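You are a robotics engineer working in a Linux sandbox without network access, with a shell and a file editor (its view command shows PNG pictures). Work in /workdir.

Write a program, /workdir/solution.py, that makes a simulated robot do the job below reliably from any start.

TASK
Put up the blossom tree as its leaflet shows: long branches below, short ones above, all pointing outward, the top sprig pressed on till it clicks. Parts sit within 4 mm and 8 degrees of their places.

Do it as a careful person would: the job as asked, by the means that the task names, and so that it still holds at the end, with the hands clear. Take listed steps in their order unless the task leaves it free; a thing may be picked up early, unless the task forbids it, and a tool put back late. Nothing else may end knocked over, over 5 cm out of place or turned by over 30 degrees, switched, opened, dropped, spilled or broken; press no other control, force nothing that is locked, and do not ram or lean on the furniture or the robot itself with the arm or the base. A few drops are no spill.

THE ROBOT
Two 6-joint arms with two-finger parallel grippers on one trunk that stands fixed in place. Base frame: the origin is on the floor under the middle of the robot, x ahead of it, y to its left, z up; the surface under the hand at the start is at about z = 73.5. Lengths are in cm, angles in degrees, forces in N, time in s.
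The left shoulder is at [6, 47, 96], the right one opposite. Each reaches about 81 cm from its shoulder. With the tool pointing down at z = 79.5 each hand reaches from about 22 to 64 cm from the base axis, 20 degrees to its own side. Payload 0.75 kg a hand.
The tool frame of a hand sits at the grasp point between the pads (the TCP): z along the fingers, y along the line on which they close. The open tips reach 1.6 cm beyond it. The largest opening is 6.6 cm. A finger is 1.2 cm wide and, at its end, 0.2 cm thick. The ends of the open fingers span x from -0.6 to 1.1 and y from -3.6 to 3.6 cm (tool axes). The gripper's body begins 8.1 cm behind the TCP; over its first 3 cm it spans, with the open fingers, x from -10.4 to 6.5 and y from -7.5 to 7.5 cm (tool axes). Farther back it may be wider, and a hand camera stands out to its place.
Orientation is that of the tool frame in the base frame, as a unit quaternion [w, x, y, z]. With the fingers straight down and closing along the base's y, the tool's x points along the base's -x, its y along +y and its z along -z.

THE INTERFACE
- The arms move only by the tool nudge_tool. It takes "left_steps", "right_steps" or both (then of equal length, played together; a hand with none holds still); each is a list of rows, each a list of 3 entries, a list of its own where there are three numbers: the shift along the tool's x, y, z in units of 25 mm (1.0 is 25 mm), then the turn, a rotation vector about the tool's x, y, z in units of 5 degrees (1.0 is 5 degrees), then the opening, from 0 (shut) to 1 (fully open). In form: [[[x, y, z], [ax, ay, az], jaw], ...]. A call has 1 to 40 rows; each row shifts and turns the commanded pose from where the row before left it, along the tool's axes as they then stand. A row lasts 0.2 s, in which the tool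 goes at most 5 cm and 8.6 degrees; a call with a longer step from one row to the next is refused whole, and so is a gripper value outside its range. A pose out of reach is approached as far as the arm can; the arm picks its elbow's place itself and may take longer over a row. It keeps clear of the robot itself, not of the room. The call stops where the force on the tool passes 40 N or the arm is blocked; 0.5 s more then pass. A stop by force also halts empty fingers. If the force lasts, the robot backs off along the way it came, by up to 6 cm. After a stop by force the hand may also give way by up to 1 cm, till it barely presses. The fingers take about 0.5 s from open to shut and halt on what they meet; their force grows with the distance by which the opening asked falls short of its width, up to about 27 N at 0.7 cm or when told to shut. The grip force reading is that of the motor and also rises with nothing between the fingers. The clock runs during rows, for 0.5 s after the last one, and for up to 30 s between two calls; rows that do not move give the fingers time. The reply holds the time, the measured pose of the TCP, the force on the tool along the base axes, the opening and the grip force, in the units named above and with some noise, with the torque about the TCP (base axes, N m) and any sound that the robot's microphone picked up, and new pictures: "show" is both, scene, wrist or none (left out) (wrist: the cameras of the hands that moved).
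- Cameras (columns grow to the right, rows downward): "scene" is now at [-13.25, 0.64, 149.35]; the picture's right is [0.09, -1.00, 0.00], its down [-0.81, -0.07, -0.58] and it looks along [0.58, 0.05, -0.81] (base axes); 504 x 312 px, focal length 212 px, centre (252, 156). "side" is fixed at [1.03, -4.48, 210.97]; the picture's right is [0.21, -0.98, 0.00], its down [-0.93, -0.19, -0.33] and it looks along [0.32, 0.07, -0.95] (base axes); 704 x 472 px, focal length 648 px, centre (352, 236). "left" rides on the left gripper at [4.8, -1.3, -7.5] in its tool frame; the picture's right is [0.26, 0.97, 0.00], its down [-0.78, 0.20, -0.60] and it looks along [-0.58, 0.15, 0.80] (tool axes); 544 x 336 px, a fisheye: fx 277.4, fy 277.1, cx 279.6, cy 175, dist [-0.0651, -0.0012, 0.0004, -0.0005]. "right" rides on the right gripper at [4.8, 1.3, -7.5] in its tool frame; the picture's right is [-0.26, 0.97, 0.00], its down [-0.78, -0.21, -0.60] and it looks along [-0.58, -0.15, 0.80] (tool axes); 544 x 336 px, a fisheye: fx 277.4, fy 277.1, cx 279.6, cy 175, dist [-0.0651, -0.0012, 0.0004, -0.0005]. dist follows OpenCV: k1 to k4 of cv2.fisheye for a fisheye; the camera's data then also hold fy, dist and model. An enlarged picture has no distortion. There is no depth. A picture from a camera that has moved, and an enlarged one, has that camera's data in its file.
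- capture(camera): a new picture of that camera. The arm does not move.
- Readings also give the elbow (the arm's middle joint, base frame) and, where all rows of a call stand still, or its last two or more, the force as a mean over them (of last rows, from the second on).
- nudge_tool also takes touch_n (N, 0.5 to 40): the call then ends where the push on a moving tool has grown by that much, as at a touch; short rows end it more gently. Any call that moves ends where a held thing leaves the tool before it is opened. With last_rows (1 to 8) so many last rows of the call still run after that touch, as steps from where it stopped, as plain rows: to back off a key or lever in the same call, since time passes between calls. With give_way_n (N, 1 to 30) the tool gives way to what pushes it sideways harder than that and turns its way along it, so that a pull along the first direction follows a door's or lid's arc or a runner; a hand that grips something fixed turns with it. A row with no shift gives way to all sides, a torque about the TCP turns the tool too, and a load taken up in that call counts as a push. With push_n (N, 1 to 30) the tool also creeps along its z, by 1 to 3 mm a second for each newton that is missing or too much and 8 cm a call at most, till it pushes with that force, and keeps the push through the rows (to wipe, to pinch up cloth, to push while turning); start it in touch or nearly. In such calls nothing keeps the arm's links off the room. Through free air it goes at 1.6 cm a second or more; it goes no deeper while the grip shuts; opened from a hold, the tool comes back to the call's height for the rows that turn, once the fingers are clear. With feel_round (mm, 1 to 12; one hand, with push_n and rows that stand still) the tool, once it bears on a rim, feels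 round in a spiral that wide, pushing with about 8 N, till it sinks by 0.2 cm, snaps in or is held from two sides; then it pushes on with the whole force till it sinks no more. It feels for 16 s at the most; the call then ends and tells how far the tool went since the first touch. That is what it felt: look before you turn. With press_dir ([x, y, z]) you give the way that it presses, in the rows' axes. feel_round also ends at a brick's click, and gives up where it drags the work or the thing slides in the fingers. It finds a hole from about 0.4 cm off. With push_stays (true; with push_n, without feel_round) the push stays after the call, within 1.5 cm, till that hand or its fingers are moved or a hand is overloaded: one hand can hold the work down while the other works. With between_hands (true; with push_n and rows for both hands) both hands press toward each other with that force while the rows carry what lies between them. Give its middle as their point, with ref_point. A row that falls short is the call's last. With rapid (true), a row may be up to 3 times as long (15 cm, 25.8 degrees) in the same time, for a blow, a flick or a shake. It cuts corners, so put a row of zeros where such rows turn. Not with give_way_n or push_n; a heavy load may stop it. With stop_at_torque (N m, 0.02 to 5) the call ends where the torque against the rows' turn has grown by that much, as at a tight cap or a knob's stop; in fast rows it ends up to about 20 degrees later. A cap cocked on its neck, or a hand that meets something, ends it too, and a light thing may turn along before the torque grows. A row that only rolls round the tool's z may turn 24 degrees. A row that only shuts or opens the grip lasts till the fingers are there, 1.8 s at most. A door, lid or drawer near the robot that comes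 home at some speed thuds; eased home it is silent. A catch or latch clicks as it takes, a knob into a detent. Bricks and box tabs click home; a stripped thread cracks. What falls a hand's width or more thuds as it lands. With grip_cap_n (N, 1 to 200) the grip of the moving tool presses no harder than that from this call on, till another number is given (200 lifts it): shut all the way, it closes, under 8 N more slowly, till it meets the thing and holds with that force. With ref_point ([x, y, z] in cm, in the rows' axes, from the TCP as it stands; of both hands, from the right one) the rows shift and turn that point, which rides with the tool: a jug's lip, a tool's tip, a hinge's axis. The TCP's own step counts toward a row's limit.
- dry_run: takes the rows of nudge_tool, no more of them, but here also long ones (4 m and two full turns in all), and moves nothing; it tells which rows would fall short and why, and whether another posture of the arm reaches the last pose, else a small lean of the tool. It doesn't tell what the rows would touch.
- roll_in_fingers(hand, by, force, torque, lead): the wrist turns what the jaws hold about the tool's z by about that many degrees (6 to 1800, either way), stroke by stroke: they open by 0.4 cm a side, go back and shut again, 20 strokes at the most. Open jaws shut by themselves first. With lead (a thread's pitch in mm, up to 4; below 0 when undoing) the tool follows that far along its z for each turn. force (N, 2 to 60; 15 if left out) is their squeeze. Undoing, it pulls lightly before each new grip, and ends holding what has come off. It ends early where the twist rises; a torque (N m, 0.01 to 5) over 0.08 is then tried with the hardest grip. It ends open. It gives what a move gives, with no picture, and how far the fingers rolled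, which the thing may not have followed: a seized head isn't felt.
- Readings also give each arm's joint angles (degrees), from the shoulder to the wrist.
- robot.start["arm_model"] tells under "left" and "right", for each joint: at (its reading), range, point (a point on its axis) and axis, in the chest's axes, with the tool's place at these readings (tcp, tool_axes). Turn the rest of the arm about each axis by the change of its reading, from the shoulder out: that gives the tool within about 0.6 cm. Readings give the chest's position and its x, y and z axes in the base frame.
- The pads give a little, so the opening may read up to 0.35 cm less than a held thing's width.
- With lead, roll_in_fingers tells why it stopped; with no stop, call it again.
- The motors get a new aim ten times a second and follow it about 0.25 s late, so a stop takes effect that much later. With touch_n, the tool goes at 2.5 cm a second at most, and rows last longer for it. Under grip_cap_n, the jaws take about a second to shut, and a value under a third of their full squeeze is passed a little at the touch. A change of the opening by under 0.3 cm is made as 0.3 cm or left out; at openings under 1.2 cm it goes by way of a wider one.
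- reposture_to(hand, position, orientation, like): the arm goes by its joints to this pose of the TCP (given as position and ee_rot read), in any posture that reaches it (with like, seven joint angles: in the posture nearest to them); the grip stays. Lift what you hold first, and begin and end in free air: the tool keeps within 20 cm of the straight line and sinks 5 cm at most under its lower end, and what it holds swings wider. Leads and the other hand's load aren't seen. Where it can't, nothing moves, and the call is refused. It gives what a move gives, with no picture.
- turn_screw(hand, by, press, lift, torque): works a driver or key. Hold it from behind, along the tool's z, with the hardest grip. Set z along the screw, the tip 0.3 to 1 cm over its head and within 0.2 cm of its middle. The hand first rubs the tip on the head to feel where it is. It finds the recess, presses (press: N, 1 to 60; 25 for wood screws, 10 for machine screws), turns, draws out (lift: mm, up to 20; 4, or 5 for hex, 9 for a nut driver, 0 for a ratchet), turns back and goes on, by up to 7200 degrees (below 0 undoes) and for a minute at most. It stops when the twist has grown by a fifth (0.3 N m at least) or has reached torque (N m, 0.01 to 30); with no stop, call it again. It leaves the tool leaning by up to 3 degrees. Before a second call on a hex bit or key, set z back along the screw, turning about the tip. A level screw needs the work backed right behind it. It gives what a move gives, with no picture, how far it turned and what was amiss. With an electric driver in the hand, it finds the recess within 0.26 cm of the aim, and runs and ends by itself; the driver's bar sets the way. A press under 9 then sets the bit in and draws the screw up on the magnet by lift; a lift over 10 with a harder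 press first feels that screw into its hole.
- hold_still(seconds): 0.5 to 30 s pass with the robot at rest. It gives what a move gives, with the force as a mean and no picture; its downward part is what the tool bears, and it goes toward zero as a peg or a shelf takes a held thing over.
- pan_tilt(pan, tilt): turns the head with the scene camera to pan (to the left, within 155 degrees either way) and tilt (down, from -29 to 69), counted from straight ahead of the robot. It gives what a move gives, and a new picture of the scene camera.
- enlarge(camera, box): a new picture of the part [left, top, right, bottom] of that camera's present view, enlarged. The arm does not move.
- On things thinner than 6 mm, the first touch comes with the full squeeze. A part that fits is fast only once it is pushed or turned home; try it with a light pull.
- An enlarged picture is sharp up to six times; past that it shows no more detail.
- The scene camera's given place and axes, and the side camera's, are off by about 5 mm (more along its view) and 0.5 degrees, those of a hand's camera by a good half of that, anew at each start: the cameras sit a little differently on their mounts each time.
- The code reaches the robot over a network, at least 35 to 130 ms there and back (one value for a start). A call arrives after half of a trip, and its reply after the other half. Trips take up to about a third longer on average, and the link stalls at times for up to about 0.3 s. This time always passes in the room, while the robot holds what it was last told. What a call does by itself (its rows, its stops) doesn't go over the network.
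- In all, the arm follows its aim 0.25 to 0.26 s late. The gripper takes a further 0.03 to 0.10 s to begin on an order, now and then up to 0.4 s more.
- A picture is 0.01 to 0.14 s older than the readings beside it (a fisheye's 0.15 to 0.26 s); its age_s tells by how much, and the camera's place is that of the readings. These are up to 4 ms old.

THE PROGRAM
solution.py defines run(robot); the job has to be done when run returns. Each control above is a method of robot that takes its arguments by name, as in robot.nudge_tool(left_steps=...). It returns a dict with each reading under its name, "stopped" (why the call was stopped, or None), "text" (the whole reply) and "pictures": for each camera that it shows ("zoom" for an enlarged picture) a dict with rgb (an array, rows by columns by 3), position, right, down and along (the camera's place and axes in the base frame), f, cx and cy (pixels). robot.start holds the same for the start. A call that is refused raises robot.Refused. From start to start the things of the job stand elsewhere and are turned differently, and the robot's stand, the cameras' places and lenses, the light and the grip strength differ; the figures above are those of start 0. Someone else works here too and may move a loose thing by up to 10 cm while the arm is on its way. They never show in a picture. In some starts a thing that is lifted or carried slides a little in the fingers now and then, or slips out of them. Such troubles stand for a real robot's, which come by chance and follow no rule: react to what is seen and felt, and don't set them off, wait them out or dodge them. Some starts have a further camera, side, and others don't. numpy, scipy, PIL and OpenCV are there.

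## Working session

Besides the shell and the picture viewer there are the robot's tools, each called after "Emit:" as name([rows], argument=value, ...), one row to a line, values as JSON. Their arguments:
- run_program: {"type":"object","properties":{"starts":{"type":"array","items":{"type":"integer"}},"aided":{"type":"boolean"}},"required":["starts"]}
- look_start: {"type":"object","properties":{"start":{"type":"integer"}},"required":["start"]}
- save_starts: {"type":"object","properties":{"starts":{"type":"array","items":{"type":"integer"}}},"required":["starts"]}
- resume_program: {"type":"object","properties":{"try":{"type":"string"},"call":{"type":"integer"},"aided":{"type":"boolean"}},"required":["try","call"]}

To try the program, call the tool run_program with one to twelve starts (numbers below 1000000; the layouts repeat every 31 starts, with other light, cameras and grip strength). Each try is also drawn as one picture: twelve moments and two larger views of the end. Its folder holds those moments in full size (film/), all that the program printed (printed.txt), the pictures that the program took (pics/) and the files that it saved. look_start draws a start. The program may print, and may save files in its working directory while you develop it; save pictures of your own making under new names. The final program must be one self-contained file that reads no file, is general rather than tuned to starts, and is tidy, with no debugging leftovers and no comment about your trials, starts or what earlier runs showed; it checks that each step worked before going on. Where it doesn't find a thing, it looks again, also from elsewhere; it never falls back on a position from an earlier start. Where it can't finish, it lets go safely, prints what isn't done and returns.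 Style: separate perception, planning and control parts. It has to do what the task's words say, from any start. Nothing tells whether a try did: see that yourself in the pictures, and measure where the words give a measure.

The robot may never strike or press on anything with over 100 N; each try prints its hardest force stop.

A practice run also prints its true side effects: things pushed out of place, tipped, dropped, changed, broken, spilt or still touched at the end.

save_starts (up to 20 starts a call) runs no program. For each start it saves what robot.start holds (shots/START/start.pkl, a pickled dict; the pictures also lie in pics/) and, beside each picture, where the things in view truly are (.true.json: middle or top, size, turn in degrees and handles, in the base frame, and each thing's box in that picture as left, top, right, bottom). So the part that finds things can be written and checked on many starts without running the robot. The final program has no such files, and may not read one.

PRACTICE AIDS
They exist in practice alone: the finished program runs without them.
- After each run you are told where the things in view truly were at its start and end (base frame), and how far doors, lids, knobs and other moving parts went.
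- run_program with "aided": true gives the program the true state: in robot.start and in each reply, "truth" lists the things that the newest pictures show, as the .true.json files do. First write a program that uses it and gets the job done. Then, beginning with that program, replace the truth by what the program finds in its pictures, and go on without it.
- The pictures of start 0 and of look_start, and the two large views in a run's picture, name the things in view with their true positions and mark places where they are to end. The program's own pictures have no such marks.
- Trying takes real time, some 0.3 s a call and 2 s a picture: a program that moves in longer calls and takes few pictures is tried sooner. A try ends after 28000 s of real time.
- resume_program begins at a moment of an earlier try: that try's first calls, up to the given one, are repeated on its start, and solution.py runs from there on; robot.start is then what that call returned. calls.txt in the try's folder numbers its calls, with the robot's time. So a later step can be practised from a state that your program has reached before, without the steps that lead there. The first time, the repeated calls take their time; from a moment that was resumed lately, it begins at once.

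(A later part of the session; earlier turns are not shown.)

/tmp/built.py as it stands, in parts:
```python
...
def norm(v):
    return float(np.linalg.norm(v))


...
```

Emit:
run_program(starts=[528,529,530,531,532,533,534,535,536,537,538,539])

```text
start 528: the program ran to its end; ended at 1040 s after 586 calls; force stops 0; side effects: none; picture: runs/069_start528/film.png
truly, at the start (base frame, cm): blue glazed pot middle [54.0, -4.1, 77.1], turned -107.0 degrees; tree trunk middle [34.8, -12.1, 79.8], turned -85.0 degrees; long branch middle [36.2, 18.9, 78.8], turned 88.0 degrees; long branch middle [45.4, 18.6, 78.8], turned 88.0 degrees; long branch middle [54.6, 18.4, 78.8], turned 88.0 degrees; long branch middle [63.8, 18.1, 78.8], turned 88.0 degrees; short branch middle [63.9, -21.6, 76.4], turned 143.0 degrees; short branch middle [38.0, -26.0, 75.5], turned 97.0 degrees; short branch middle [53.6, -19.2, 76.3], turned -93.0 degrees; top sprig middle [43.2, -11.5, 75.5], turned -108.0 degrees; blossom tree work board middle [61.1, -1.7, 75.4], turned -92.0 degrees
truly, at the end (base frame, cm): blue glazed pot middle [54.0, -4.1, 77.1], turned -107.0 degrees; tree trunk middle [54.0, -4.1, 85.0], turned -17.0 degrees; long branch middle [44.8, -9.0, 87.4], turned -152.0 degrees; long branch middle [49.1, 5.1, 86.4], turned 118.0 degrees; long branch middle [63.2, 0.8, 87.2], turned 28.0 degrees; long branch middle [58.9, -13.3, 86.6], turned -62.0 degrees; short branch middle [50.2, -8.7, 91.9], turned -127.0 degrees; short branch middle [59.7, -6.1, 91.5], turned -17.0 degrees; short branch middle [53.9, 1.9, 92.3], turned 93.0 degrees; top sprig middle [54.0, -3.9, 95.8], turned 89.0 degrees
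truly, parts that move: red gift box front wall turns from 90 (shut) to 0 (open) degrees: 0 at the start, 0 to 0 on the way, 0 at the end; red gift box left front ear turns from 90 (shut) to 0 (open) degrees: -0 at the start, -0 to -0 on the way, -0 at the end; red gift box right front ear turns from 90 (shut) to 0 (open) degrees: -0 at the start, -0 to -0 on the way, -0 at the end
The tree stands, and the sprig has clicked on.

start 529: the program ran to its end; ended at 1009 s after 623 calls; force stops 0; side effects: none; picture: runs/069_start529/film.png
truly, at the start (base frame, cm): blue glazed pot middle [53.9, 2.0, 77.1], turned -90.0 degrees; tree trunk middle [40.3, -4.2, 82.7], turned -148.0 degrees; long branch middle [32.2, 27.3, 75.5], turned 105.0 degrees; long branch middle [42.2, 25.7, 75.4], turned -69.0 degrees; long branch middle [52.9, 22.0, 78.8], turned 90.0 degrees; long branch middle [63.6, 26.9, 75.5], turned 89.0 degrees; short branch middle [38.2, -17.9, 76.4], turned 77.0 degrees; short branch middle [60.5, -26.1, 75.9], turned -84.0 degrees; short branch middle [48.6, -10.3, 76.4], turned -117.0 degrees; top sprig middle [43.7, -20.7, 75.5], turned -12.0 degrees; blossom tree work board middle [59.9, 2.0, 75.4], turned -90.0 degrees
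truly, at the end (base frame, cm): blue glazed pot middle [50.2, 4.0, 77.1], turned -92.0 degrees; tree trunk middle [50.2, 4.0, 85.0], turned -92.0 degrees; long branch middle [43.0, 11.6, 87.4], turned 133.0 degrees; long branch middle [42.7, -3.2, 86.6], turned -137.0 degrees; long branch middle [57.4, -3.6, 87.2], turned -47.0 degrees; long branch middle [57.8, 11.2, 86.4], turned 43.0 degrees; short branch middle [49.8, -2.0, 91.5], turned -92.0 degrees; short branch middle [55.9, 5.6, 92.3], turned 18.0 degrees; short branch middle [44.7, 6.4, 91.9], turned 158.0 degrees; top sprig middle [50.0, 4.0, 95.8], turned -177.0 degrees
truly, parts that move: red gift box front wall turns from 90 (shut) to 0 (open) degrees: 0 at the start, 0 to 0 on the way, 0 at the end; red gift box right front ear turns from 90 (shut) to 0 (open) degrees: -0 at the start, -0 to -0 on the way, -0 at the end; red gift box left front ear turns from 90 (shut) to 0 (open) degrees: -0 at the start, -0 to -0 on the way, -0 at the end
Setback: the long does not go in.
The tree stands, and the sprig has clicked on.

start 530: the program ran to its end; ended at 1132 s after 632 calls; force stops 0; side effects: none; picture: runs/069_start530/film.png
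truly, at the start (base frame, cm): blue glazed pot middle [47.0, 2.4, 77.1], turned -12.0 degrees; tree trunk middle [33.6, 4.0, 82.9], turned -92.0 degrees; long branch middle [37.7, 19.9, 77.1], turned 96.0 degrees; long branch middle [41.5, 23.6, 78.8], turned 88.0 degrees; long branch middle [50.7, 23.3, 78.8], turned 88.0 degrees; long branch middle [55.8, 21.2, 77.1], turned -99.0 degrees; short branch middle [43.6, -27.8, 75.5], turned -137.0 degrees; short branch middle [62.0, -7.1, 76.4], turned -3.0 degrees; short branch middle [44.2, -19.3, 76.4], turned 2.0 degrees; top sprig middle [31.0, -6.0, 75.5], turned 63.0 degrees; blossom tree work board middle [57.1, 3.1, 75.4], turned -92.0 degrees
truly, at the end (base frame, cm): blue glazed pot middle [47.0, 2.4, 77.1], turned -12.0 degrees; tree trunk middle [47.0, 2.4, 85.0], turned -13.0 degrees; long branch middle [52.6, -6.4, 86.6], turned -58.0 degrees; long branch middle [41.5, 11.2, 86.4], turned 122.0 degrees; long branch middle [55.9, 8.0, 87.2], turned 32.0 degrees; long branch middle [38.2, -3.2, 87.4], turned -148.0 degrees; short branch middle [52.8, 0.8, 91.5], turned -13.0 degrees; short branch middle [46.5, 8.4, 92.3], turned 97.0 degrees; short branch middle [43.6, -2.5, 91.9], turned -123.0 degrees; top sprig middle [47.1, 2.7, 95.8], turned 81.0 degrees
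Setback: the fingers missed the long.
Setback: the short is not home yet.
Setback: the sprig is not where it was.
The tree stands, and the sprig has clicked on.

start 531: the program ran to its end; ended at 1111 s after 634 calls; force stops 0; side effects: none; picture: runs/069_start531/film.png
truly, at the start (base frame, cm): blue glazed pot middle [56.6, -32.9, 77.1], turned -120.0 degrees; tree trunk middle [43.1, -8.2, 82.9], turned -89.0 degrees; long branch middle [37.1, 8.0, 75.4], turned -99.0 degrees; long branch middle [50.0, 11.8, 78.8], turned 91.0 degrees; long branch middle [59.2, 12.0, 78.8], turned 91.0 degrees; long branch middle [68.4, 12.1, 78.8], turned 91.0 degrees; short branch middle [41.3, -20.3, 75.8], turned 41.0 degrees; short branch middle [42.0, -39.6, 75.5], turned -114.0 degrees; short branch middle [76.1, -33.9, 76.0], turned 105.0 degrees; top sprig middle [51.2, -16.2, 75.5], turned 180.0 degrees
truly, at the end (base frame, cm): blue glazed pot middle [56.6, -32.9, 77.1], turned -120.0 degrees; tree trunk middle [56.6, -32.9, 85.0], turned -31.0 degrees; long branch middle [46.5, -35.5, 87.4], turned -166.0 degrees; long branch middle [66.7, -30.3, 87.2], turned 14.0 degrees; long branch middle [59.2, -43.0, 86.6], turned -76.0 degrees; long branch middle [54.0, -22.8, 86.4], turned 104.0 degrees; short branch middle [57.9, -27.1, 92.3], turned 79.0 degrees; short branch middle [61.6, -36.1, 91.5], turned -31.0 degrees; short branch middle [51.8, -36.5, 91.9], turned -141.0 degrees; top sprig middle [56.7, -32.6, 95.8], turned 76.0 degrees
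truly, parts that move: red gift box left front ear turns from 90 (shut) to 0 (open) degrees: -0 at the start, -0 to -0 on the way, -0 at the end; red gift box front wall turns from 90 (shut) to 0 (open) degrees: 0 at the start, 0 to 0 on the way, 0 at the end; red gift box right front ear turns from 90 (shut) to 0 (open) degrees: -0 at the start, -0 to -0 on the way, -0 at the end; red gift box right outer wall turns from 90 (shut) to 0 (open) degrees: 0 at the start, 0 to 0 on the way, 0 at the end
Setback: the short does not go down.
The tree stands, and the sprig has clicked on.

start 532: the program ran to its end; ended at 1140 s after 642 calls; force stops 0; side effects: none; picture: runs/069_start532/film.png
truly, at the start (base frame, cm): blue glazed pot middle [54.2, -8.7, 77.1], turned -89.0 degrees; tree trunk middle [34.9, -16.2, 82.7], turned 148.0 degrees; long branch middle [34.3, 10.8, 78.8], turned 91.0 degrees; long branch middle [44.3, 8.3, 76.5], turned 87.0 degrees; long branch middle [53.9, 16.9, 75.4], turned -100.0 degrees; long branch middle [61.9, 11.3, 78.8], turned 91.0 degrees; short branch middle [61.2, -29.9, 76.4], turned -6.0 degrees; short branch middle [42.3, -27.5, 75.9], turned -157.0 degrees; short branch middle [40.8, -39.1, 75.9], turned -108.0 degrees; top sprig middle [45.6, -11.6, 75.5], turned -23.0 degrees; blossom tree work board middle [60.2, -8.6, 75.4], turned -89.0 degrees
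truly, at the end (base frame, cm): blue glazed pot middle [54.2, -8.7, 77.1], turned -89.0 degrees; tree trunk middle [54.2, -8.7, 85.0], turned 92.0 degrees; long branch middle [46.6, -1.6, 87.2], turned 137.0 degrees; long branch middle [61.9, -15.8, 87.4], turned -43.0 degrees; long branch middle [47.1, -16.4, 86.4], turned -133.0 degrees; long branch middle [61.3, -1.1, 86.6], turned 47.0 degrees; short branch middle [59.8, -10.8, 91.9], turned -18.0 degrees; short branch middle [48.6, -10.7, 92.3], turned -158.0 degrees; short branch middle [54.2, -2.8, 91.5], turned 92.0 degrees; top sprig middle [53.9, -8.8, 95.8], turned -177.0 degrees
truly, parts that move: red gift box right front ear turns from 90 (shut) to 0 (open) degrees: -0 at the start, -0 to -0 on the way, -0 at the end; red gift box front wall turns from 90 (shut) to 0 (open) degrees: 0 at the start, 0 to 0 on the way, 0 at the end; red gift box left front ear turns from 90 (shut) to 0 (open) degrees: -0 at the start, -0 to -0 on the way, -0 at the end
The tree stands, and the sprig has clicked on.

start 533: the program ran to its end; ended at 910 s after 536 calls; force stops 0; side effects: none; picture: runs/069_start533/film.png
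truly, at the start (base frame, cm): blue glazed pot middle [48.7, -1.5, 77.1], turned -92.0 degrees; tree trunk middle [33.2, -6.0, 82.7], turned -128.0 degrees; long branch middle [29.8, 18.9, 78.8], turned 88.0 degrees; long branch middle [39.0, 18.7, 78.8], turned 88.0 degrees; long branch middle [48.2, 18.4, 78.8], turned 88.0 degrees; long branch middle [57.4, 18.1, 78.8], turned 88.0 degrees; short branch middle [42.2, -24.9, 76.4], turned 70.0 degrees; short branch middle [32.3, 9.0, 76.4], turned -148.0 degrees; short branch middle [46.7, -31.7, 75.9], turned -76.0 degrees; top sprig middle [57.8, -12.9, 75.5], turned 139.0 degrees; blossom tree work board middle [54.7, -1.7, 75.4], turned -92.0 degrees
truly, at the end (base frame, cm): blue glazed pot middle [48.7, -1.5, 77.1], turned -92.0 degrees; tree trunk middle [48.7, -1.5, 85.0], turned 177.0 degrees; long branch middle [55.7, -9.3, 86.4], turned -48.0 degrees; long branch middle [40.9, -8.5, 87.2], turned -138.0 degrees; long branch middle [41.7, 6.2, 86.6], turned 132.0 degrees; long branch middle [56.5, 5.5, 87.4], turned 42.0 degrees; short branch middle [50.3, -7.3, 92.3], turned -73.0 degrees; short branch middle [51.3, 3.9, 91.9], turned 67.0 degrees; short branch middle [42.8, -1.0, 91.5], turned 177.0 degrees; top sprig middle [48.7, -1.3, 95.8], turned 99.0 degrees
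Setback: the trunk is not where it was.
Setback: the trunk or its seat has moved.
The tree stands, and the sprig has clicked on.

start 534: the program ran to its end; ended at 919 s after 567 calls; force stops 0; side effects: none; picture: runs/069_start534/film.png
truly, at the start (base frame, cm): blue glazed pot middle [49.3, 2.2, 77.1], turned -176.0 degrees; tree trunk middle [32.4, 2.5, 82.7], turned 138.0 degrees; long branch middle [32.0, 17.6, 78.8], turned 87.0 degrees; long branch middle [41.2, 17.0, 78.8], turned 87.0 degrees; long branch middle [50.4, 16.5, 78.8], turned 87.0 degrees; long branch middle [59.6, 16.0, 78.8], turned 87.0 degrees; short branch middle [28.9, -21.7, 77.2], turned 84.0 degrees; short branch middle [36.0, -16.8, 76.0], turned 44.0 degrees; short branch middle [46.6, -35.5, 75.5], turned -69.0 degrees; top sprig middle [50.5, -9.5, 75.5], turned -3.0 degrees; blossom tree work board middle [56.3, -3.8, 75.4], turned -93.0 degrees; blossom tree leaflet middle [76.2, -5.0, 87.7], turned -93.0 degrees
truly, at the end (base frame, cm): blue glazed pot middle [49.3, 2.2, 77.1], turned -176.0 degrees; tree trunk middle [49.3, 2.2, 85.0], turned 94.0 degrees; long branch middle [42.5, -5.7, 86.4], turned -131.0 degrees; long branch middle [41.4, 9.0, 87.2], turned 139.0 degrees; long branch middle [57.2, -4.5, 87.4], turned -41.0 degrees; long branch middle [56.0, 10.2, 86.6], turned 49.0 degrees; short branch middle [49.0, 8.2, 91.5], turned 94.0 degrees; short branch middle [55.0, 0.4, 91.9], turned -16.0 degrees; short branch middle [43.7, -0.1, 92.3], turned -156.0 degrees; top sprig middle [49.0, 2.2, 95.8], turned 176.0 degrees
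Setback: the fingers missed the long.
The tree stands, and the sprig has clicked on.

start 535: the program ran to its end; ended at 859 s after 503 calls; force stops 0; side effects: none; picture: runs/069_start535/film.png
truly, at the start (base frame, cm): blue glazed pot middle [48.8, 1.6, 77.1], turned 136.0 degrees; tree trunk middle [34.2, 1.2, 82.9], turned -88.0 degrees; long branch middle [31.6, 21.1, 78.8], turned 92.0 degrees; long branch middle [40.8, 21.3, 78.8], turned 92.0 degrees; long branch middle [50.0, 21.6, 78.8], turned 92.0 degrees; long branch middle [64.8, 7.7, 76.0], turned -111.0 degrees; short branch middle [35.6, -18.7, 76.4], turned 13.0 degrees; short branch middle [34.6, -24.4, 75.5], turned 133.0 degrees; short branch middle [46.4, -14.7, 76.2], turned 143.0 degrees; top sprig middle [59.4, -18.4, 75.5], turned 12.0 degrees; blossom tree work board middle [57.7, 1.9, 75.4], turned -88.0 degrees; blossom tree leaflet middle [77.5, 2.4, 87.7], turned -88.0 degrees
truly, at the end (base frame, cm): blue glazed pot middle [48.8, 1.6, 77.1], turned 136.0 degrees; tree trunk middle [48.8, 1.6, 85.0], turned 44.0 degrees; long branch middle [38.4, 1.7, 86.4], turned 179.0 degrees; long branch middle [59.2, 1.6, 86.6], turned -1.0 degrees; long branch middle [48.9, 12.1, 87.2], turned 89.0 degrees; long branch middle [48.7, -8.8, 87.4], turned -91.0 degrees; short branch middle [53.2, 5.7, 91.5], turned 44.0 degrees; short branch middle [43.5, 4.4, 92.3], turned 154.0 degrees; short branch middle [51.0, -3.9, 91.9], turned -66.0 degrees; top sprig middle [48.7, 1.9, 95.8], turned 114.0 degrees
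Setback: the sprig is not where it was.
The tree stands, and the sprig has clicked on.

start 536: the program ran to its end; ended at 845 s after 481 calls; force stops 0; side effects: none; picture: runs/069_start536/film.png
truly, at the start (base frame, cm): blue glazed pot middle [51.6, 4.8, 77.1], turned 95.0 degrees; tree trunk middle [31.8, -1.6, 82.9], turned -87.0 degrees; long branch middle [28.8, 18.2, 78.8], turned 93.0 degrees; long branch middle [38.0, 18.7, 78.8], turned 93.0 degrees; long branch middle [47.2, 19.1, 78.8], turned 93.0 degrees; long branch middle [58.0, 24.4, 75.6], turned 98.0 degrees; short branch middle [60.4, -24.5, 76.4], turned 59.0 degrees; short branch middle [36.9, -33.2, 75.5], turned -39.0 degrees; short branch middle [56.6, -12.3, 76.4], turned 44.0 degrees; top sprig middle [39.5, -10.8, 75.5], turned -9.0 degrees; blossom tree work board middle [55.3, -0.4, 75.4], turned -87.0 degrees
truly, at the end (base frame, cm): blue glazed pot middle [51.6, 4.8, 77.1], turned 95.0 degrees; tree trunk middle [51.6, 4.8, 85.0], turned 4.0 degrees; long branch middle [59.6, -1.9, 86.6], turned -41.0 degrees; long branch middle [44.9, -3.1, 87.4], turned -131.0 degrees; long branch middle [58.4, 12.8, 87.2], turned 49.0 degrees; long branch middle [43.7, 11.6, 86.4], turned 139.0 degrees; short branch middle [49.8, -0.9, 91.9], turned -106.0 degrees; short branch middle [49.4, 10.3, 92.3], turned 114.0 degrees; short branch middle [57.6, 5.0, 91.5], turned 4.0 degrees; top sprig middle [51.5, 5.1, 95.8], turned 109.0 degrees
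The tree stands, and the sprig has clicked on.

start 537: the program ran to its end; ended at 850 s after 501 calls; force stops 0; side effects: none; picture: runs/069_start537/film.png
truly, at the start (base frame, cm): blue glazed pot middle [54.8, 5.0, 77.1], turned -98.0 degrees; tree trunk middle [31.4, -9.3, 82.7], turned 86.0 degrees; long branch middle [34.4, 6.9, 76.0], turned -42.0 degrees; long branch middle [40.2, 29.9, 75.4], turned -98.0 degrees; long branch middle [48.6, 19.2, 78.8], turned 90.0 degrees; long branch middle [57.8, 19.2, 78.8], turned 90.0 degrees; short branch middle [37.5, -30.1, 75.3], turned -160.0 degrees; short branch middle [46.3, -15.7, 77.0], turned -16.0 degrees; short branch middle [46.5, -30.8, 75.5], turned 3.0 degrees; top sprig middle [53.6, -11.3, 75.5], turned -116.0 degrees; blossom tree work board middle [55.7, -0.7, 75.4], turned -90.0 degrees
truly, at the end (base frame, cm): blue glazed pot middle [54.8, 5.0, 77.1], turned -98.0 degrees; tree trunk middle [54.8, 5.0, 85.0], turned 81.0 degrees; long branch middle [60.9, -3.5, 87.4], turned -54.0 degrees; long branch middle [46.4, -1.1, 86.4], turned -144.0 degrees; long branch middle [48.7, 13.5, 87.2], turned 126.0 degrees; long branch middle [63.3, 11.1, 86.6], turned 36.0 degrees; short branch middle [59.9, 1.9, 91.9], turned -29.0 degrees; short branch middle [56.0, 10.9, 91.5], turned 81.0 degrees; short branch middle [48.9, 4.1, 92.3], turned -169.0 degrees; top sprig middle [54.6, 5.1, 95.8], turned 167.0 degrees
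The tree stands, and the sprig has clicked on.

start 538: the program ran to its end; ended at 926 s after 515 calls; force stops 0; side effects: none; picture: runs/069_start538/film.png
truly, at the start (base frame, cm): blue glazed pot middle [54.2, -10.0, 77.1], turned -90.0 degrees; tree trunk middle [36.6, -4.0, 82.7], turned -67.0 degrees; long branch middle [34.7, 10.0, 78.8], turned 90.0 degrees; long branch middle [43.9, 10.0, 78.8], turned 90.0 degrees; long branch middle [53.1, 10.0, 78.8], turned 90.0 degrees; long branch middle [61.5, 10.4, 77.0], turned -96.0 degrees; short branch middle [32.6, -28.7, 76.4], turned -161.0 degrees; short branch middle [38.2, -23.9, 76.4], turned -16.0 degrees; short branch middle [56.7, -31.1, 76.4], turned 49.0 degrees; top sprig middle [63.9, -27.4, 75.5], turned 3.0 degrees; blossom tree work board middle [60.2, -10.0, 75.4], turned -90.0 degrees; blossom tree leaflet middle [80.1, -10.0, 87.7], turned -90.0 degrees
truly, at the end (base frame, cm): blue glazed pot middle [54.2, -10.0, 77.1], turned -90.0 degrees; tree trunk middle [54.2, -10.0, 85.0], turned 2.0 degrees; long branch middle [46.6, -2.8, 86.4], turned 137.0 degrees; long branch middle [61.8, -17.1, 86.6], turned -43.0 degrees; long branch middle [61.3, -2.4, 87.2], turned 47.0 degrees; long branch middle [47.1, -17.6, 87.4], turned -133.0 degrees; short branch middle [52.1, -15.6, 91.9], turned -108.0 degrees; short branch middle [60.2, -10.0, 91.5], turned 2.0 degrees; short branch middle [52.2, -4.3, 92.3], turned 112.0 degrees; top sprig middle [54.3, -9.7, 95.8], turned 72.0 degrees
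truly, parts that move: red gift box left front ear turns from 90 (shut) to 0 (open) degrees: -0 at the start, -0 to -0 on the way, -0 at the end; red gift box front wall turns from 90 (shut) to 0 (open) degrees: 0 at the start, 0 to 0 on the way, 0 at the end; red gift box right front ear turns from 90 (shut) to 0 (open) degrees: -0 at the start, -0 to -0 on the way, -0 at the end
Setback: the left arm stopped: stopped in row 6 (left hand): the held thing left the tool; the commanded pose is now the measured one.
The tree stands, and the sprig has clicked on.

start 539: the program ran to its end; ended at 1599 s after 799 calls; force stops 0; side effects: none; picture: runs/069_start539/film.png
truly, at the start (base frame, cm): blue glazed pot middle [48.5, 0.8, 77.1], turned 91.0 degrees; tree trunk middle [32.8, -0.5, 82.7], turned 69.0 degrees; long branch middle [33.5, 32.6, 75.1], turned -149.0 degrees; long branch middle [39.7, 14.1, 78.8], turned 90.0 degrees; long branch middle [48.9, 14.2, 78.8], turned 90.0 degrees; long branch middle [58.1, 14.3, 78.8], turned 90.0 degrees; short branch middle [50.2, -19.5, 76.0], turned -46.0 degrees; short branch middle [44.0, -13.4, 76.4], turned 13.0 degrees; short branch middle [51.6, -39.9, 75.1], turned -55.0 degrees; top sprig middle [62.3, -17.1, 75.5], turned 93.0 degrees; blossom tree work board middle [56.2, -5.7, 75.4], turned -90.0 degrees; blossom tree leaflet middle [76.1, -5.5, 87.7], turned -90.0 degrees
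truly, at the end (base frame, cm): blue glazed pot middle [48.5, 0.8, 77.1], turned 91.0 degrees; tree trunk middle [48.4, 0.8, 85.0], turned -89.0 degrees; long branch middle [40.9, 8.0, 87.4], turned 136.0 degrees; long branch middle [56.0, -6.5, 87.2], turned -44.0 degrees; long branch middle [55.7, 8.3, 86.4], turned 46.0 degrees; long branch middle [41.2, -6.8, 86.6], turned -134.0 degrees; short branch middle [42.9, 2.9, 91.9], turned 161.0 degrees; short branch middle [48.3, -5.2, 91.5], turned -89.0 degrees; short branch middle [54.1, 2.7, 92.3], turned 21.0 degrees; top sprig middle [48.3, 1.0, 95.8], turned 121.0 degrees
Setback: the trunk is not where it was.
Setback: the right arm stopped: stopped in row 39 (right hand): the held thing left the tool; the commanded pose is now the measured one.
The tree stands, and the sprig has clicked on.
```

```bash
cd /workdir && cmp solution.py backup/solution_v15.py && echo same; ls runs/069_start539; ls dev; for d in runs/068_* runs/069_*; do echo "$d: slips $(grep -c 'left the tool' $d/printed.txt) | $(tail -1 $d/printed.txt)"; done; sed -n '/^PLACES/,+6p' solution.py
```

```text
same
calls.txt
film
film.png
pics
printed.txt
solution.py
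P.json
__pycache__
armdata0.pkl
b1.py
balls.py
base.py
branch_fit.pkl
build.py
c1.py
c2.py
c3.py
c4.py
c5.py
cal1.py
cal2.py
cal3.py
cal4.py
carve.py
carve2.py
carved.pkl
colfit.py
collect1.py
colours.py
d1.py
d10.py
d11.py
d12.py
d13.py
d2.py
d3.py
d4.py
d5.py
d6.py
d7.py
d8.py
d9.py
data.py
e_kit_param.py
ed.py
exp1.py
exp2.py
exp3.py
exp4.py
feas.py
fit0.pkl
labels.pkl
labels2.pkl
lagstat.py
layouts.py
lint.py
mont.py
obs_big.pkl
ovm.py
p1.py
p10.py
p11.py
p12.py
p13.py
p14.py
p15.py
p16.py
p17.py
p18.py
p19.py
p2.py
p20.py
p21.py
p3.py
p4.py
p5.py
p6.py
p7.py
p8.py
p9.py
pfit.py
pfit2.py
pix.pkl
pool.pkl
probe.py
py
q.py
rest.py
room10.pkl
room12.pkl
room13.pkl
room16.pkl
room17.pkl
room19.pkl
room4.pkl
s1.py
s2.py
s3.py
s4.py
s5.py
s6.py
s7.py
s8.py
shape0.py
t_miss.py
t_poke.py
trunk_fit.pkl
use.sh
v1.pkl
vis.py
runs/068_start516: slips 0 | The tree stands, and the sprig has clicked on.
runs/068_start517: slips 0 | The tree stands, and the sprig has clicked on.
runs/068_start518: slips 0 | The tree stands, and the sprig has clicked on.
runs/068_start519: slips 0 | The tree stands, and the sprig has clicked on.
runs/068_start520: slips 3 | The tree stands, and the sprig has clicked on.
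runs/068_start521: slips 0 | The tree stands, and the sprig has clicked on.
runs/068_start522: slips 0 | The tree stands, and the sprig has clicked on.
runs/068_start523: slips 0 | The tree stands, and the sprig has clicked on.
runs/068_start524: slips 0 | The tree stands, and the sprig has clicked on.
runs/068_start525: slips 0 | The tree stands, and the sprig has clicked on.
runs/068_start526: slips 0 | The tree stands, and the sprig has clicked on.
runs/068_start527: slips 0 | The tree stands, and the sprig has clicked on.
runs/069_start528: slips 0 | The tree stands, and the sprig has clicked on.
runs/069_start529: slips 0 | The tree stands, and the sprig has clicked on.
runs/069_start530: slips 0 | The tree stands, and the sprig has clicked on.
runs/069_start531: slips 0 | The tree stands, and the sprig has clicked on.
runs/069_start532: slips 0 | The tree stands, and the sprig has clicked on.
runs/069_start533: slips 0 | The tree stands, and the sprig has clicked on.
runs/069_start534: slips 0 | The tree stands, and the sprig has clicked on.
runs/069_start535: slips 0 | The tree stands, and the sprig has clicked on.
runs/069_start536: slips 0 | The tree stands, and the sprig has clicked on.
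runs/069_start537: slips 0 | The tree stands, and the sprig has clicked on.
runs/069_start538: slips 1 | The tree stands, and the sprig has clicked on.
runs/069_start539: slips 1 | The tree stands, and the sprig has clicked on.
PLACES = [(LONG, T) for T in SOCKETS[:4]] + [(SHORT, T) for T in SOCKETS[4:]] + [(SPRIG, shift(z=TRUNK_TOP))]
TRUNK_SEATS = [turn(2, 90 * k) @ shift(z=2.27) for k in range(4)]
DEPTH = {"trunk": MOSS_TOP - TRUNK_SEATS[0][2, 3], "long": BRANCH_PEG, "short": BRANCH_PEG, "sprig": PIN_TOP - TRUNK_TOP}
TIPS = {"trunk": [0, 0, 0], "long": [0, 0, -BRANCH_PEG], "short": [0, 0, -BRANCH_PEG], "sprig": [0, 0, 0]}
LANDMARKS = {"long": [[0, 0, -1.5], [0, 0, -0.5], [0, 0, 0.6], [0, 0, 1.6], [1.7, 0, 1.7], [3.2, 0, 2.0]],
             "short": [[0, 0, -1.5], [0, 0, -0.5], [0, 0, 0.6], [0, 0, 1.6], [1.6, 0, 1.8]],
             "sprig": [[0, 0, 0.2], [0, 0, 1.2], [0, 0, 2.2]],
```

View /workdir/runs/069_start539/film.png

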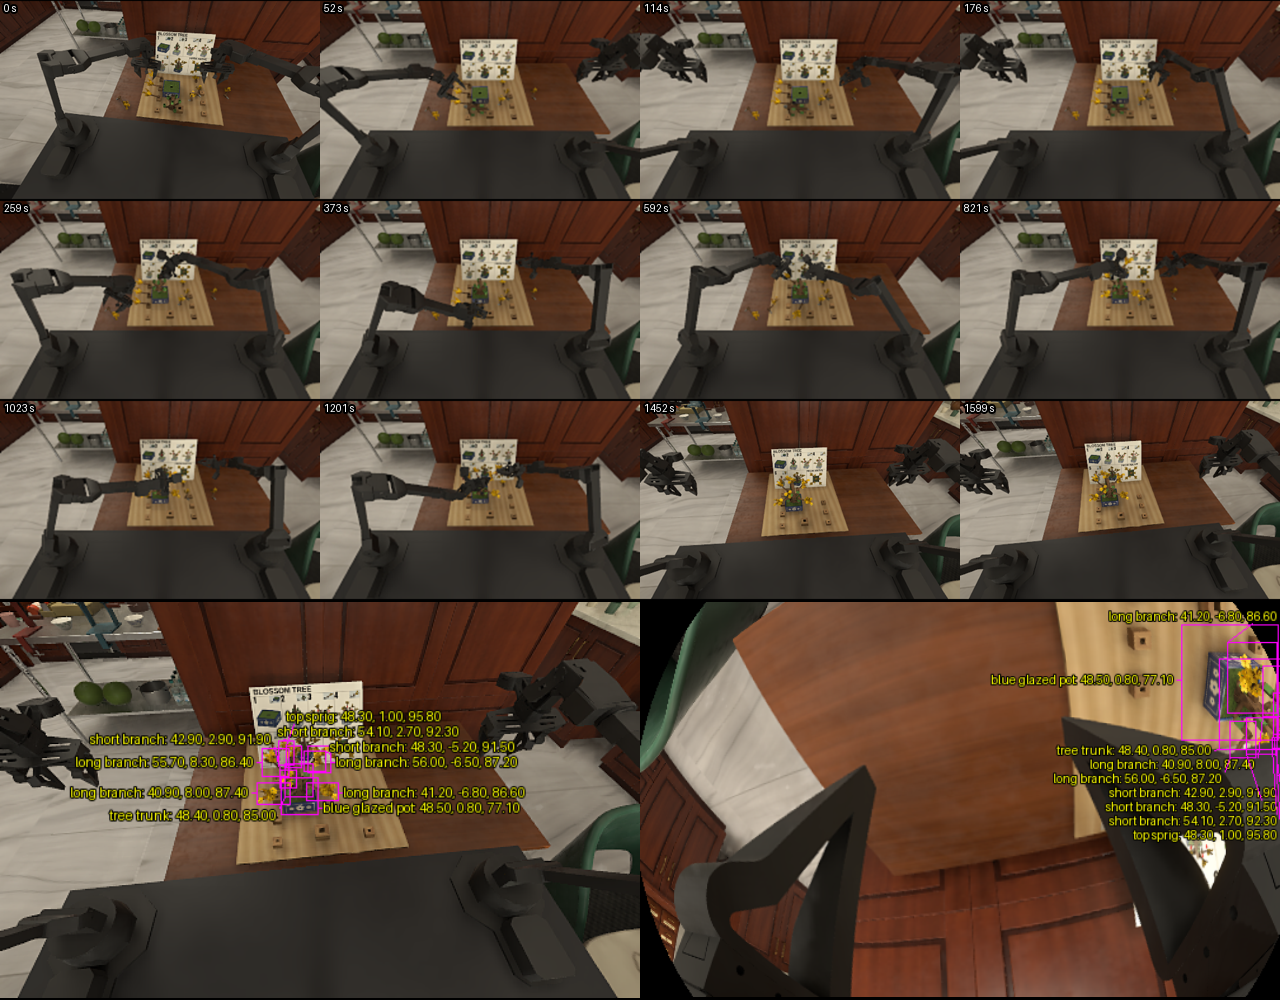

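```bash
cd /workdir && cat > /tmp/ends.py <<'EOF'
import numpy as np
# start: pot at start; pot, trunk, 4 long, 3 short, sprig at the end (x y z turn)
D = """
516 49.2 0.1 -93|49.2 0.1 77.1 -93|49.2 0.1 85.0 -3|41.5 -6.9 87.4 -138|42.2 7.8 86.4 132|56.9 7.1 87.2 42|56.2 -7.6 86.6 -48|46.7 -5.3 91.9 -113|55.2 -0.4 91.5 -3|47.7 5.9 92.3 107|49.3 0.3 95.8 75
517 50.7 -6.3 26|50.9 -6.4 77.1 24|50.9 -6.4 85.0 115|60.7 -10.0 87.4 -20|41.1 -2.8 87.2 160|47.3 -16.2 86.4 -110|54.5 3.4 86.6 70|48.6 -0.9 91.5 115|56.9 -6.1 91.9 5|46.5 -10.5 92.3 -135|50.7 -6.5 95.8 -161
518 48.0 3.1 58|48.0 3.1 77.1 58|48.0 3.1 85.0 149|58.1 5.6 87.4 14|50.5 -7.0 86.4 -76|45.5 13.2 86.6 104|37.9 0.7 87.2 -166|46.6 -2.7 92.3 -101|52.8 6.7 91.9 39|43.0 6.4 91.5 149|48.0 3.4 95.8 93
519 55.8 -1.8 -63|50.4 -8.7 77.1 -25|50.4 -8.7 85.0 -23|40.8 -12.6 87.4 -158|46.5 1.0 86.4 112|60.1 -4.8 87.2 22|54.3 -18.4 86.6 -68|55.8 -11.3 91.5 -23|46.2 -12.9 91.9 -133|51.0 -2.8 92.3 87|50.5 -8.5 95.8 77
520 56.9 6.7 85|56.9 6.7 77.1 85|56.9 6.7 85.0 84|48.8 0.1 86.4 -141|65.0 13.4 86.6 39|50.3 14.8 87.2 129|63.5 -1.3 87.4 -51|51.1 5.5 92.3 -166|57.8 12.6 91.5 84|62.2 3.9 91.9 -26|56.7 6.8 95.8 161
521 51.4 4.6 170|51.4 4.6 77.1 170|51.4 4.6 85.0 -11|45.5 13.2 86.4 124|57.3 -4.0 86.6 -56|42.9 -1.3 87.4 -146|60.0 10.6 87.2 34|57.3 3.3 91.5 -11|48.2 -0.4 91.9 -121|50.7 10.6 92.3 99|51.4 4.9 95.8 101
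522 48.8 -5.7 41|48.8 -5.7 77.1 41|48.8 -5.7 85.0 41|49.5 4.7 87.2 86|48.1 -16.1 87.4 -94|38.4 -5.1 86.4 176|59.2 -6.4 86.6 -4|53.4 -2.0 91.5 41|50.7 -11.4 91.9 -69|43.7 -2.7 92.3 151|48.6 -5.6 95.8 139
523 53.0 -3.4 23|53.0 -3.4 77.1 23|53.0 -3.5 85.0 -157|49.2 -13.2 87.2 -112|43.3 0.4 86.6 158|56.9 6.2 87.4 68|62.7 -7.4 86.4 -22|56.9 -8.0 92.3 -47|52.9 2.5 91.9 93|47.4 -5.6 91.5 -157|52.9 -3.2 95.8 103
524 46.6 -6.4 -124|46.5 -6.3 77.1 -124|46.5 -6.3 85.0 -34|36.3 -8.3 87.4 -169|48.5 -16.6 86.6 -79|44.5 3.9 86.4 101|56.7 -4.4 87.2 11|41.5 -9.7 91.9 -144|51.3 -9.9 91.5 -34|48.2 -0.6 92.3 76|46.6 -6.1 95.8 60
525 53.5 -3.1 -124|50.1 -4.9 77.1 -103|50.1 -4.9 85.0 -103|58.9 0.6 86.4 32|44.6 4.0 87.4 122|41.2 -10.4 86.6 -148|55.6 -13.8 87.2 -58|48.4 -10.6 91.5 -103|45.2 -1.4 91.9 147|56.0 -4.5 92.3 7|49.8 -4.7 95.8 141
526 59.7 -11.5 164|56.4 -11.8 77.1 180|56.4 -11.8 85.0 0|63.8 -19.1 86.6 -45|63.6 -4.4 87.2 45|49.0 -4.5 86.4 135|49.1 -19.3 87.4 -135|54.2 -17.4 91.9 -110|62.3 -12.1 91.5 0|54.5 -6.2 92.3 110|56.3 -11.6 95.8 101
527 54.2 0.1 177|50.9 2.6 77.1 179|50.9 2.6 85.0 0|43.5 10.0 86.4 135|43.6 -4.8 87.4 -135|58.2 10.1 87.2 45|58.3 -4.7 86.6 -45|48.7 -2.9 91.9 -110|56.9 2.4 91.5 0|49.0 8.3 92.3 110|50.9 2.9 95.8 85
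528 54.0 -4.1 -107|54.0 -4.1 77.1 -107|54.0 -4.1 85.0 -17|44.8 -9.0 87.4 -152|49.1 5.1 86.4 118|63.2 0.8 87.2 28|58.9 -13.3 86.6 -62|50.2 -8.7 91.9 -127|59.7 -6.1 91.5 -17|53.9 1.9 92.3 93|54.0 -3.9 95.8 89
529 53.9 2.0 -90|50.2 4.0 77.1 -92|50.2 4.0 85.0 -92|43.0 11.6 87.4 133|42.7 -3.2 86.6 -137|57.4 -3.6 87.2 -47|57.8 11.2 86.4 43|49.8 -2.0 91.5 -92|55.9 5.6 92.3 18|44.7 6.4 91.9 158|50.0 4.0 95.8 -177
530 47.0 2.4 -12|47.0 2.4 77.1 -12|47.0 2.4 85.0 -13|52.6 -6.4 86.6 -58|41.5 11.2 86.4 122|55.9 8.0 87.2 32|38.2 -3.2 87.4 -148|52.8 0.8 91.5 -13|46.5 8.4 92.3 97|43.6 -2.5 91.9 -123|47.1 2.7 95.8 81
531 56.6 -32.9 -120|56.6 -32.9 77.1 -120|56.6 -32.9 85.0 -31|46.5 -35.5 87.4 -166|66.7 -30.3 87.2 14|59.2 -43.0 86.6 -76|54.0 -22.8 86.4 104|57.9 -27.1 92.3 79|61.6 -36.1 91.5 -31|51.8 -36.5 91.9 -141|56.7 -32.6 95.8 76
532 54.2 -8.7 -89|54.2 -8.7 77.1 -89|54.2 -8.7 85.0 92|46.6 -1.6 87.2 137|61.9 -15.8 87.4 -43|47.1 -16.4 86.4 -133|61.3 -1.1 86.6 47|59.8 -10.8 91.9 -18|48.6 -10.7 92.3 -158|54.2 -2.8 91.5 92|53.9 -8.8 95.8 -177
533 48.7 -1.5 -92|48.7 -1.5 77.1 -92|48.7 -1.5 85.0 177|55.7 -9.3 86.4 -48|40.9 -8.5 87.2 -138|41.7 6.2 86.6 132|56.5 5.5 87.4 42|50.3 -7.3 92.3 -73|51.3 3.9 91.9 67|42.8 -1.0 91.5 177|48.7 -1.3 95.8 99
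534 49.3 2.2 -176|49.3 2.2 77.1 -176|49.3 2.2 85.0 94|42.5 -5.7 86.4 -131|41.4 9.0 87.2 139|57.2 -4.5 87.4 -41|56.0 10.2 86.6 49|49.0 8.2 91.5 94|55.0 0.4 91.9 -16|43.7 -0.1 92.3 -156|49.0 2.2 95.8 176
535 48.8 1.6 136|48.8 1.6 77.1 136|48.8 1.6 85.0 44|38.4 1.7 86.4 179|59.2 1.6 86.6 -1|48.9 12.1 87.2 89|48.7 -8.8 87.4 -91|53.2 5.7 91.5 44|43.5 4.4 92.3 154|51.0 -3.9 91.9 -66|48.7 1.9 95.8 114
536 51.6 4.8 95|51.6 4.8 77.1 95|51.6 4.8 85.0 4|59.6 -1.9 86.6 -41|44.9 -3.1 87.4 -131|58.4 12.8 87.2 49|43.7 11.6 86.4 139|49.8 -0.9 91.9 -106|49.4 10.3 92.3 114|57.6 5.0 91.5 4|51.5 5.1 95.8 109
537 54.8 5.0 -98|54.8 5.0 77.1 -98|54.8 5.0 85.0 81|60.9 -3.5 87.4 -54|46.4 -1.1 86.4 -144|48.7 13.5 87.2 126|63.3 11.1 86.6 36|59.9 1.9 91.9 -29|56.0 10.9 91.5 81|48.9 4.1 92.3 -169|54.6 5.1 95.8 167
538 54.2 -10.0 -90|54.2 -10.0 77.1 -90|54.2 -10.0 85.0 2|46.6 -2.8 86.4 137|61.8 -17.1 86.6 -43|61.3 -2.4 87.2 47|47.1 -17.6 87.4 -133|52.1 -15.6 91.9 -108|60.2 -10.0 91.5 2|52.2 -4.3 92.3 112|54.3 -9.7 95.8 72
539 48.5 0.8 91|48.5 0.8 77.1 91|48.4 0.8 85.0 -89|40.9 8.0 87.4 136|56.0 -6.5 87.2 -44|55.7 8.3 86.4 46|41.2 -6.8 86.6 -134|42.9 2.9 91.9 161|48.3 -5.2 91.5 -89|54.1 2.7 92.3 21|48.3 1.0 95.8 121
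"""
wrap = lambda a, p=360: (a + p / 2) % p - p / 2
rows = {}
for line in D.strip().splitlines():
    head, *parts = line.split("|")
    n, *p0 = map(float, head.split())
    P = np.array([list(map(float, p.split())) for p in parts])
    pot, trunk, br, sprig = P[0], P[1], P[2:9][np.argsort(P[2:9, 2])], P[9]
    a = np.radians(trunk[3]); R = np.array([[np.cos(a), np.sin(a)], [-np.sin(a), np.cos(a)]])
    rel = np.c_[(br[:, :2] - trunk[:2]) @ R.T, br[:, 2] - trunk[2]]
    out = wrap(br[:, 3] - np.degrees(np.arctan2(*(br[:, :2] - trunk[:2]).T[::-1])))
    rows[int(n)] = rel, out, np.hypot(*(trunk - pot)[:2]), wrap(trunk[3] - pot[3], 90), sprig[2] - trunk[2], np.hypot(pot[0] - p0[0], pot[1] - p0[1]), wrap(pot[3] - p0[2])
ref = np.median([r[0] for r in rows.values()], 0)
print(ref.round(2))
for n, (rel, out, off, yaw, top, slid, turned) in rows.items():
    print(n, f"branch spread {10*np.linalg.norm(rel-ref,axis=1).max():.1f} mm, off outward {np.abs(out).max():.1f} deg, trunk {10*off:.1f} mm {yaw:+.0f} deg, sprig {top:.1f}, pot slid {slid:.1f} cm {turned:+.0f} deg")
EOF
dev/py /tmp/ends.py; tail -25 runs/069_start539/calls.txt | cut -c1-160; cat runs/068_*/printed.txt runs/069_*/printed.txt | cut -c1-60 | sort | uniq -c | sort -rn
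```

```text
[[-7.4   7.34  1.4 ]
 [ 7.4  -7.34  1.6 ]
 [ 7.36  7.4   2.2 ]
 [-7.33 -7.4   2.4 ]
 [ 5.99 -0.22  6.5 ]
 [-2.24 -5.54  6.9 ]
 [-1.82  5.69  7.3 ]]
516 branch spread 0.4 mm, off outward 2.5 deg, trunk 0.0 mm +0 deg, sprig 10.8, pot slid 0.0 cm +0 deg
517 branch spread 0.8 mm, off outward 2.3 deg, trunk 0.0 mm +1 deg, sprig 10.8, pot slid 0.2 cm -2 deg
518 branch spread 1.5 mm, off outward 2.6 deg, trunk 0.0 mm +1 deg, sprig 10.8, pot slid 0.0 cm +0 deg
519 branch spread 0.7 mm, off outward 2.8 deg, trunk 0.0 mm +2 deg, sprig 10.8, pot slid 8.8 cm +38 deg
520 branch spread 1.1 mm, off outward 2.7 deg, trunk 0.0 mm -1 deg, sprig 10.8, pot slid 0.0 cm +0 deg
521 branch spread 1.5 mm, off outward 2.3 deg, trunk 0.0 mm -1 deg, sprig 10.8, pot slid 0.0 cm +0 deg
522 branch spread 1.0 mm, off outward 2.6 deg, trunk 0.0 mm +0 deg, sprig 10.8, pot slid 0.0 cm +0 deg
523 branch spread 0.9 mm, off outward 2.4 deg, trunk 1.0 mm +0 deg, sprig 10.8, pot slid 0.0 cm +0 deg
524 branch spread 1.2 mm, off outward 2.9 deg, trunk 0.0 mm +0 deg, sprig 10.8, pot slid 0.1 cm +0 deg
525 branch spread 1.6 mm, off outward 3.6 deg, trunk 0.0 mm +0 deg, sprig 10.8, pot slid 3.8 cm +21 deg
526 branch spread 1.6 mm, off outward 2.9 deg, trunk 0.0 mm +0 deg, sprig 10.8, pot slid 3.3 cm +16 deg
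527 branch spread 1.2 mm, off outward 1.9 deg, trunk 0.0 mm +1 deg, sprig 10.8, pot slid 4.1 cm +2 deg
528 branch spread 0.6 mm, off outward 2.6 deg, trunk 0.0 mm +0 deg, sprig 10.8, pot slid 0.0 cm +0 deg
529 branch spread 1.1 mm, off outward 2.3 deg, trunk 0.0 mm +0 deg, sprig 10.8, pot slid 4.2 cm -2 deg
530 branch spread 0.8 mm, off outward 2.4 deg, trunk 0.0 mm -1 deg, sprig 10.8, pot slid 0.0 cm +0 deg
531 branch spread 0.8 mm, off outward 2.1 deg, trunk 0.0 mm -1 deg, sprig 10.8, pot slid 0.0 cm +0 deg
532 branch spread 1.0 mm, off outward 2.6 deg, trunk 0.0 mm +1 deg, sprig 10.8, pot slid 0.0 cm +0 deg
533 branch spread 0.9 mm, off outward 2.7 deg, trunk 0.0 mm -1 deg, sprig 10.8, pot slid 0.0 cm +0 deg
534 branch spread 1.5 mm, off outward 1.7 deg, trunk 0.0 mm +0 deg, sprig 10.8, pot slid 0.0 cm +0 deg
535 branch spread 1.4 mm, off outward 2.2 deg, trunk 0.0 mm -2 deg, sprig 10.8, pot slid 0.0 cm +0 deg
536 branch spread 1.5 mm, off outward 2.2 deg, trunk 0.0 mm -1 deg, sprig 10.8, pot slid 0.0 cm +0 deg
537 branch spread 1.2 mm, off outward 2.5 deg, trunk 0.0 mm -1 deg, sprig 10.8, pot slid 0.0 cm +0 deg
538 branch spread 1.3 mm, off outward 2.7 deg, trunk 0.0 mm +2 deg, sprig 10.8, pot slid 0.0 cm +0 deg
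539 branch spread 1.0 mm, off outward 2.6 deg, trunk 1.0 mm +0 deg, sprig 10.8, pot slid 0.0 cm +0 deg
775 1557.9 s nudge_tool
776 1558.0 s enlarge
777 1561.9 s nudge_tool
778 1562.0 s enlarge
779 1566.4 s nudge_tool
780 1566.5 s enlarge
781 1570.3 s nudge_tool
782 1570.4 s enlarge
783 1575.6 s nudge_tool
784 1575.7 s enlarge
785 1580.6 s nudge_tool
786 1580.8 s enlarge
787 1588.1 s nudge_tool
788 1588.1 s enlarge
789 1596.8 s nudge_tool
790 1597.9 s pan_tilt
791 1598.0 s enlarge
792 1598.1 s enlarge
793 1598.2 s enlarge
794 1598.2 s enlarge
795 1598.3 s enlarge
796 1598.4 s enlarge
797 1598.5 s enlarge
798 1598.5 s enlarge
799 1598.6 s enlarge
     24 The tree stands, and the sprig has clicked on.
      3 Setback: the sprig is not where it was.
      3 Setback: the long does not go in.
      2 Setback: the trunk is not where it was.
      2 Setback: the left hand was held up on its way.
      2 Setback: the left arm stopped: stopped in row 6 (left hand):
      2 Setback: the left arm can't reach that far.
      2 Setback: the fingers missed the long.
      1 Setback: the trunk or its seat has moved.
      1 Setback: the sprig has moved.
      1 Setback: the short is not home yet.
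      1 Setback: the short does not go down.
      1 Setback: the right arm stopped: stopped in row 39 (right han
      1 Setback: the long or its seat has moved.
      1 Setback: the long has moved.
      1 Setback: the left arm stopped: stopped in row 7 (left hand):
      1 Setback: the left arm stopped: stopped in row 19 (left hand)
```

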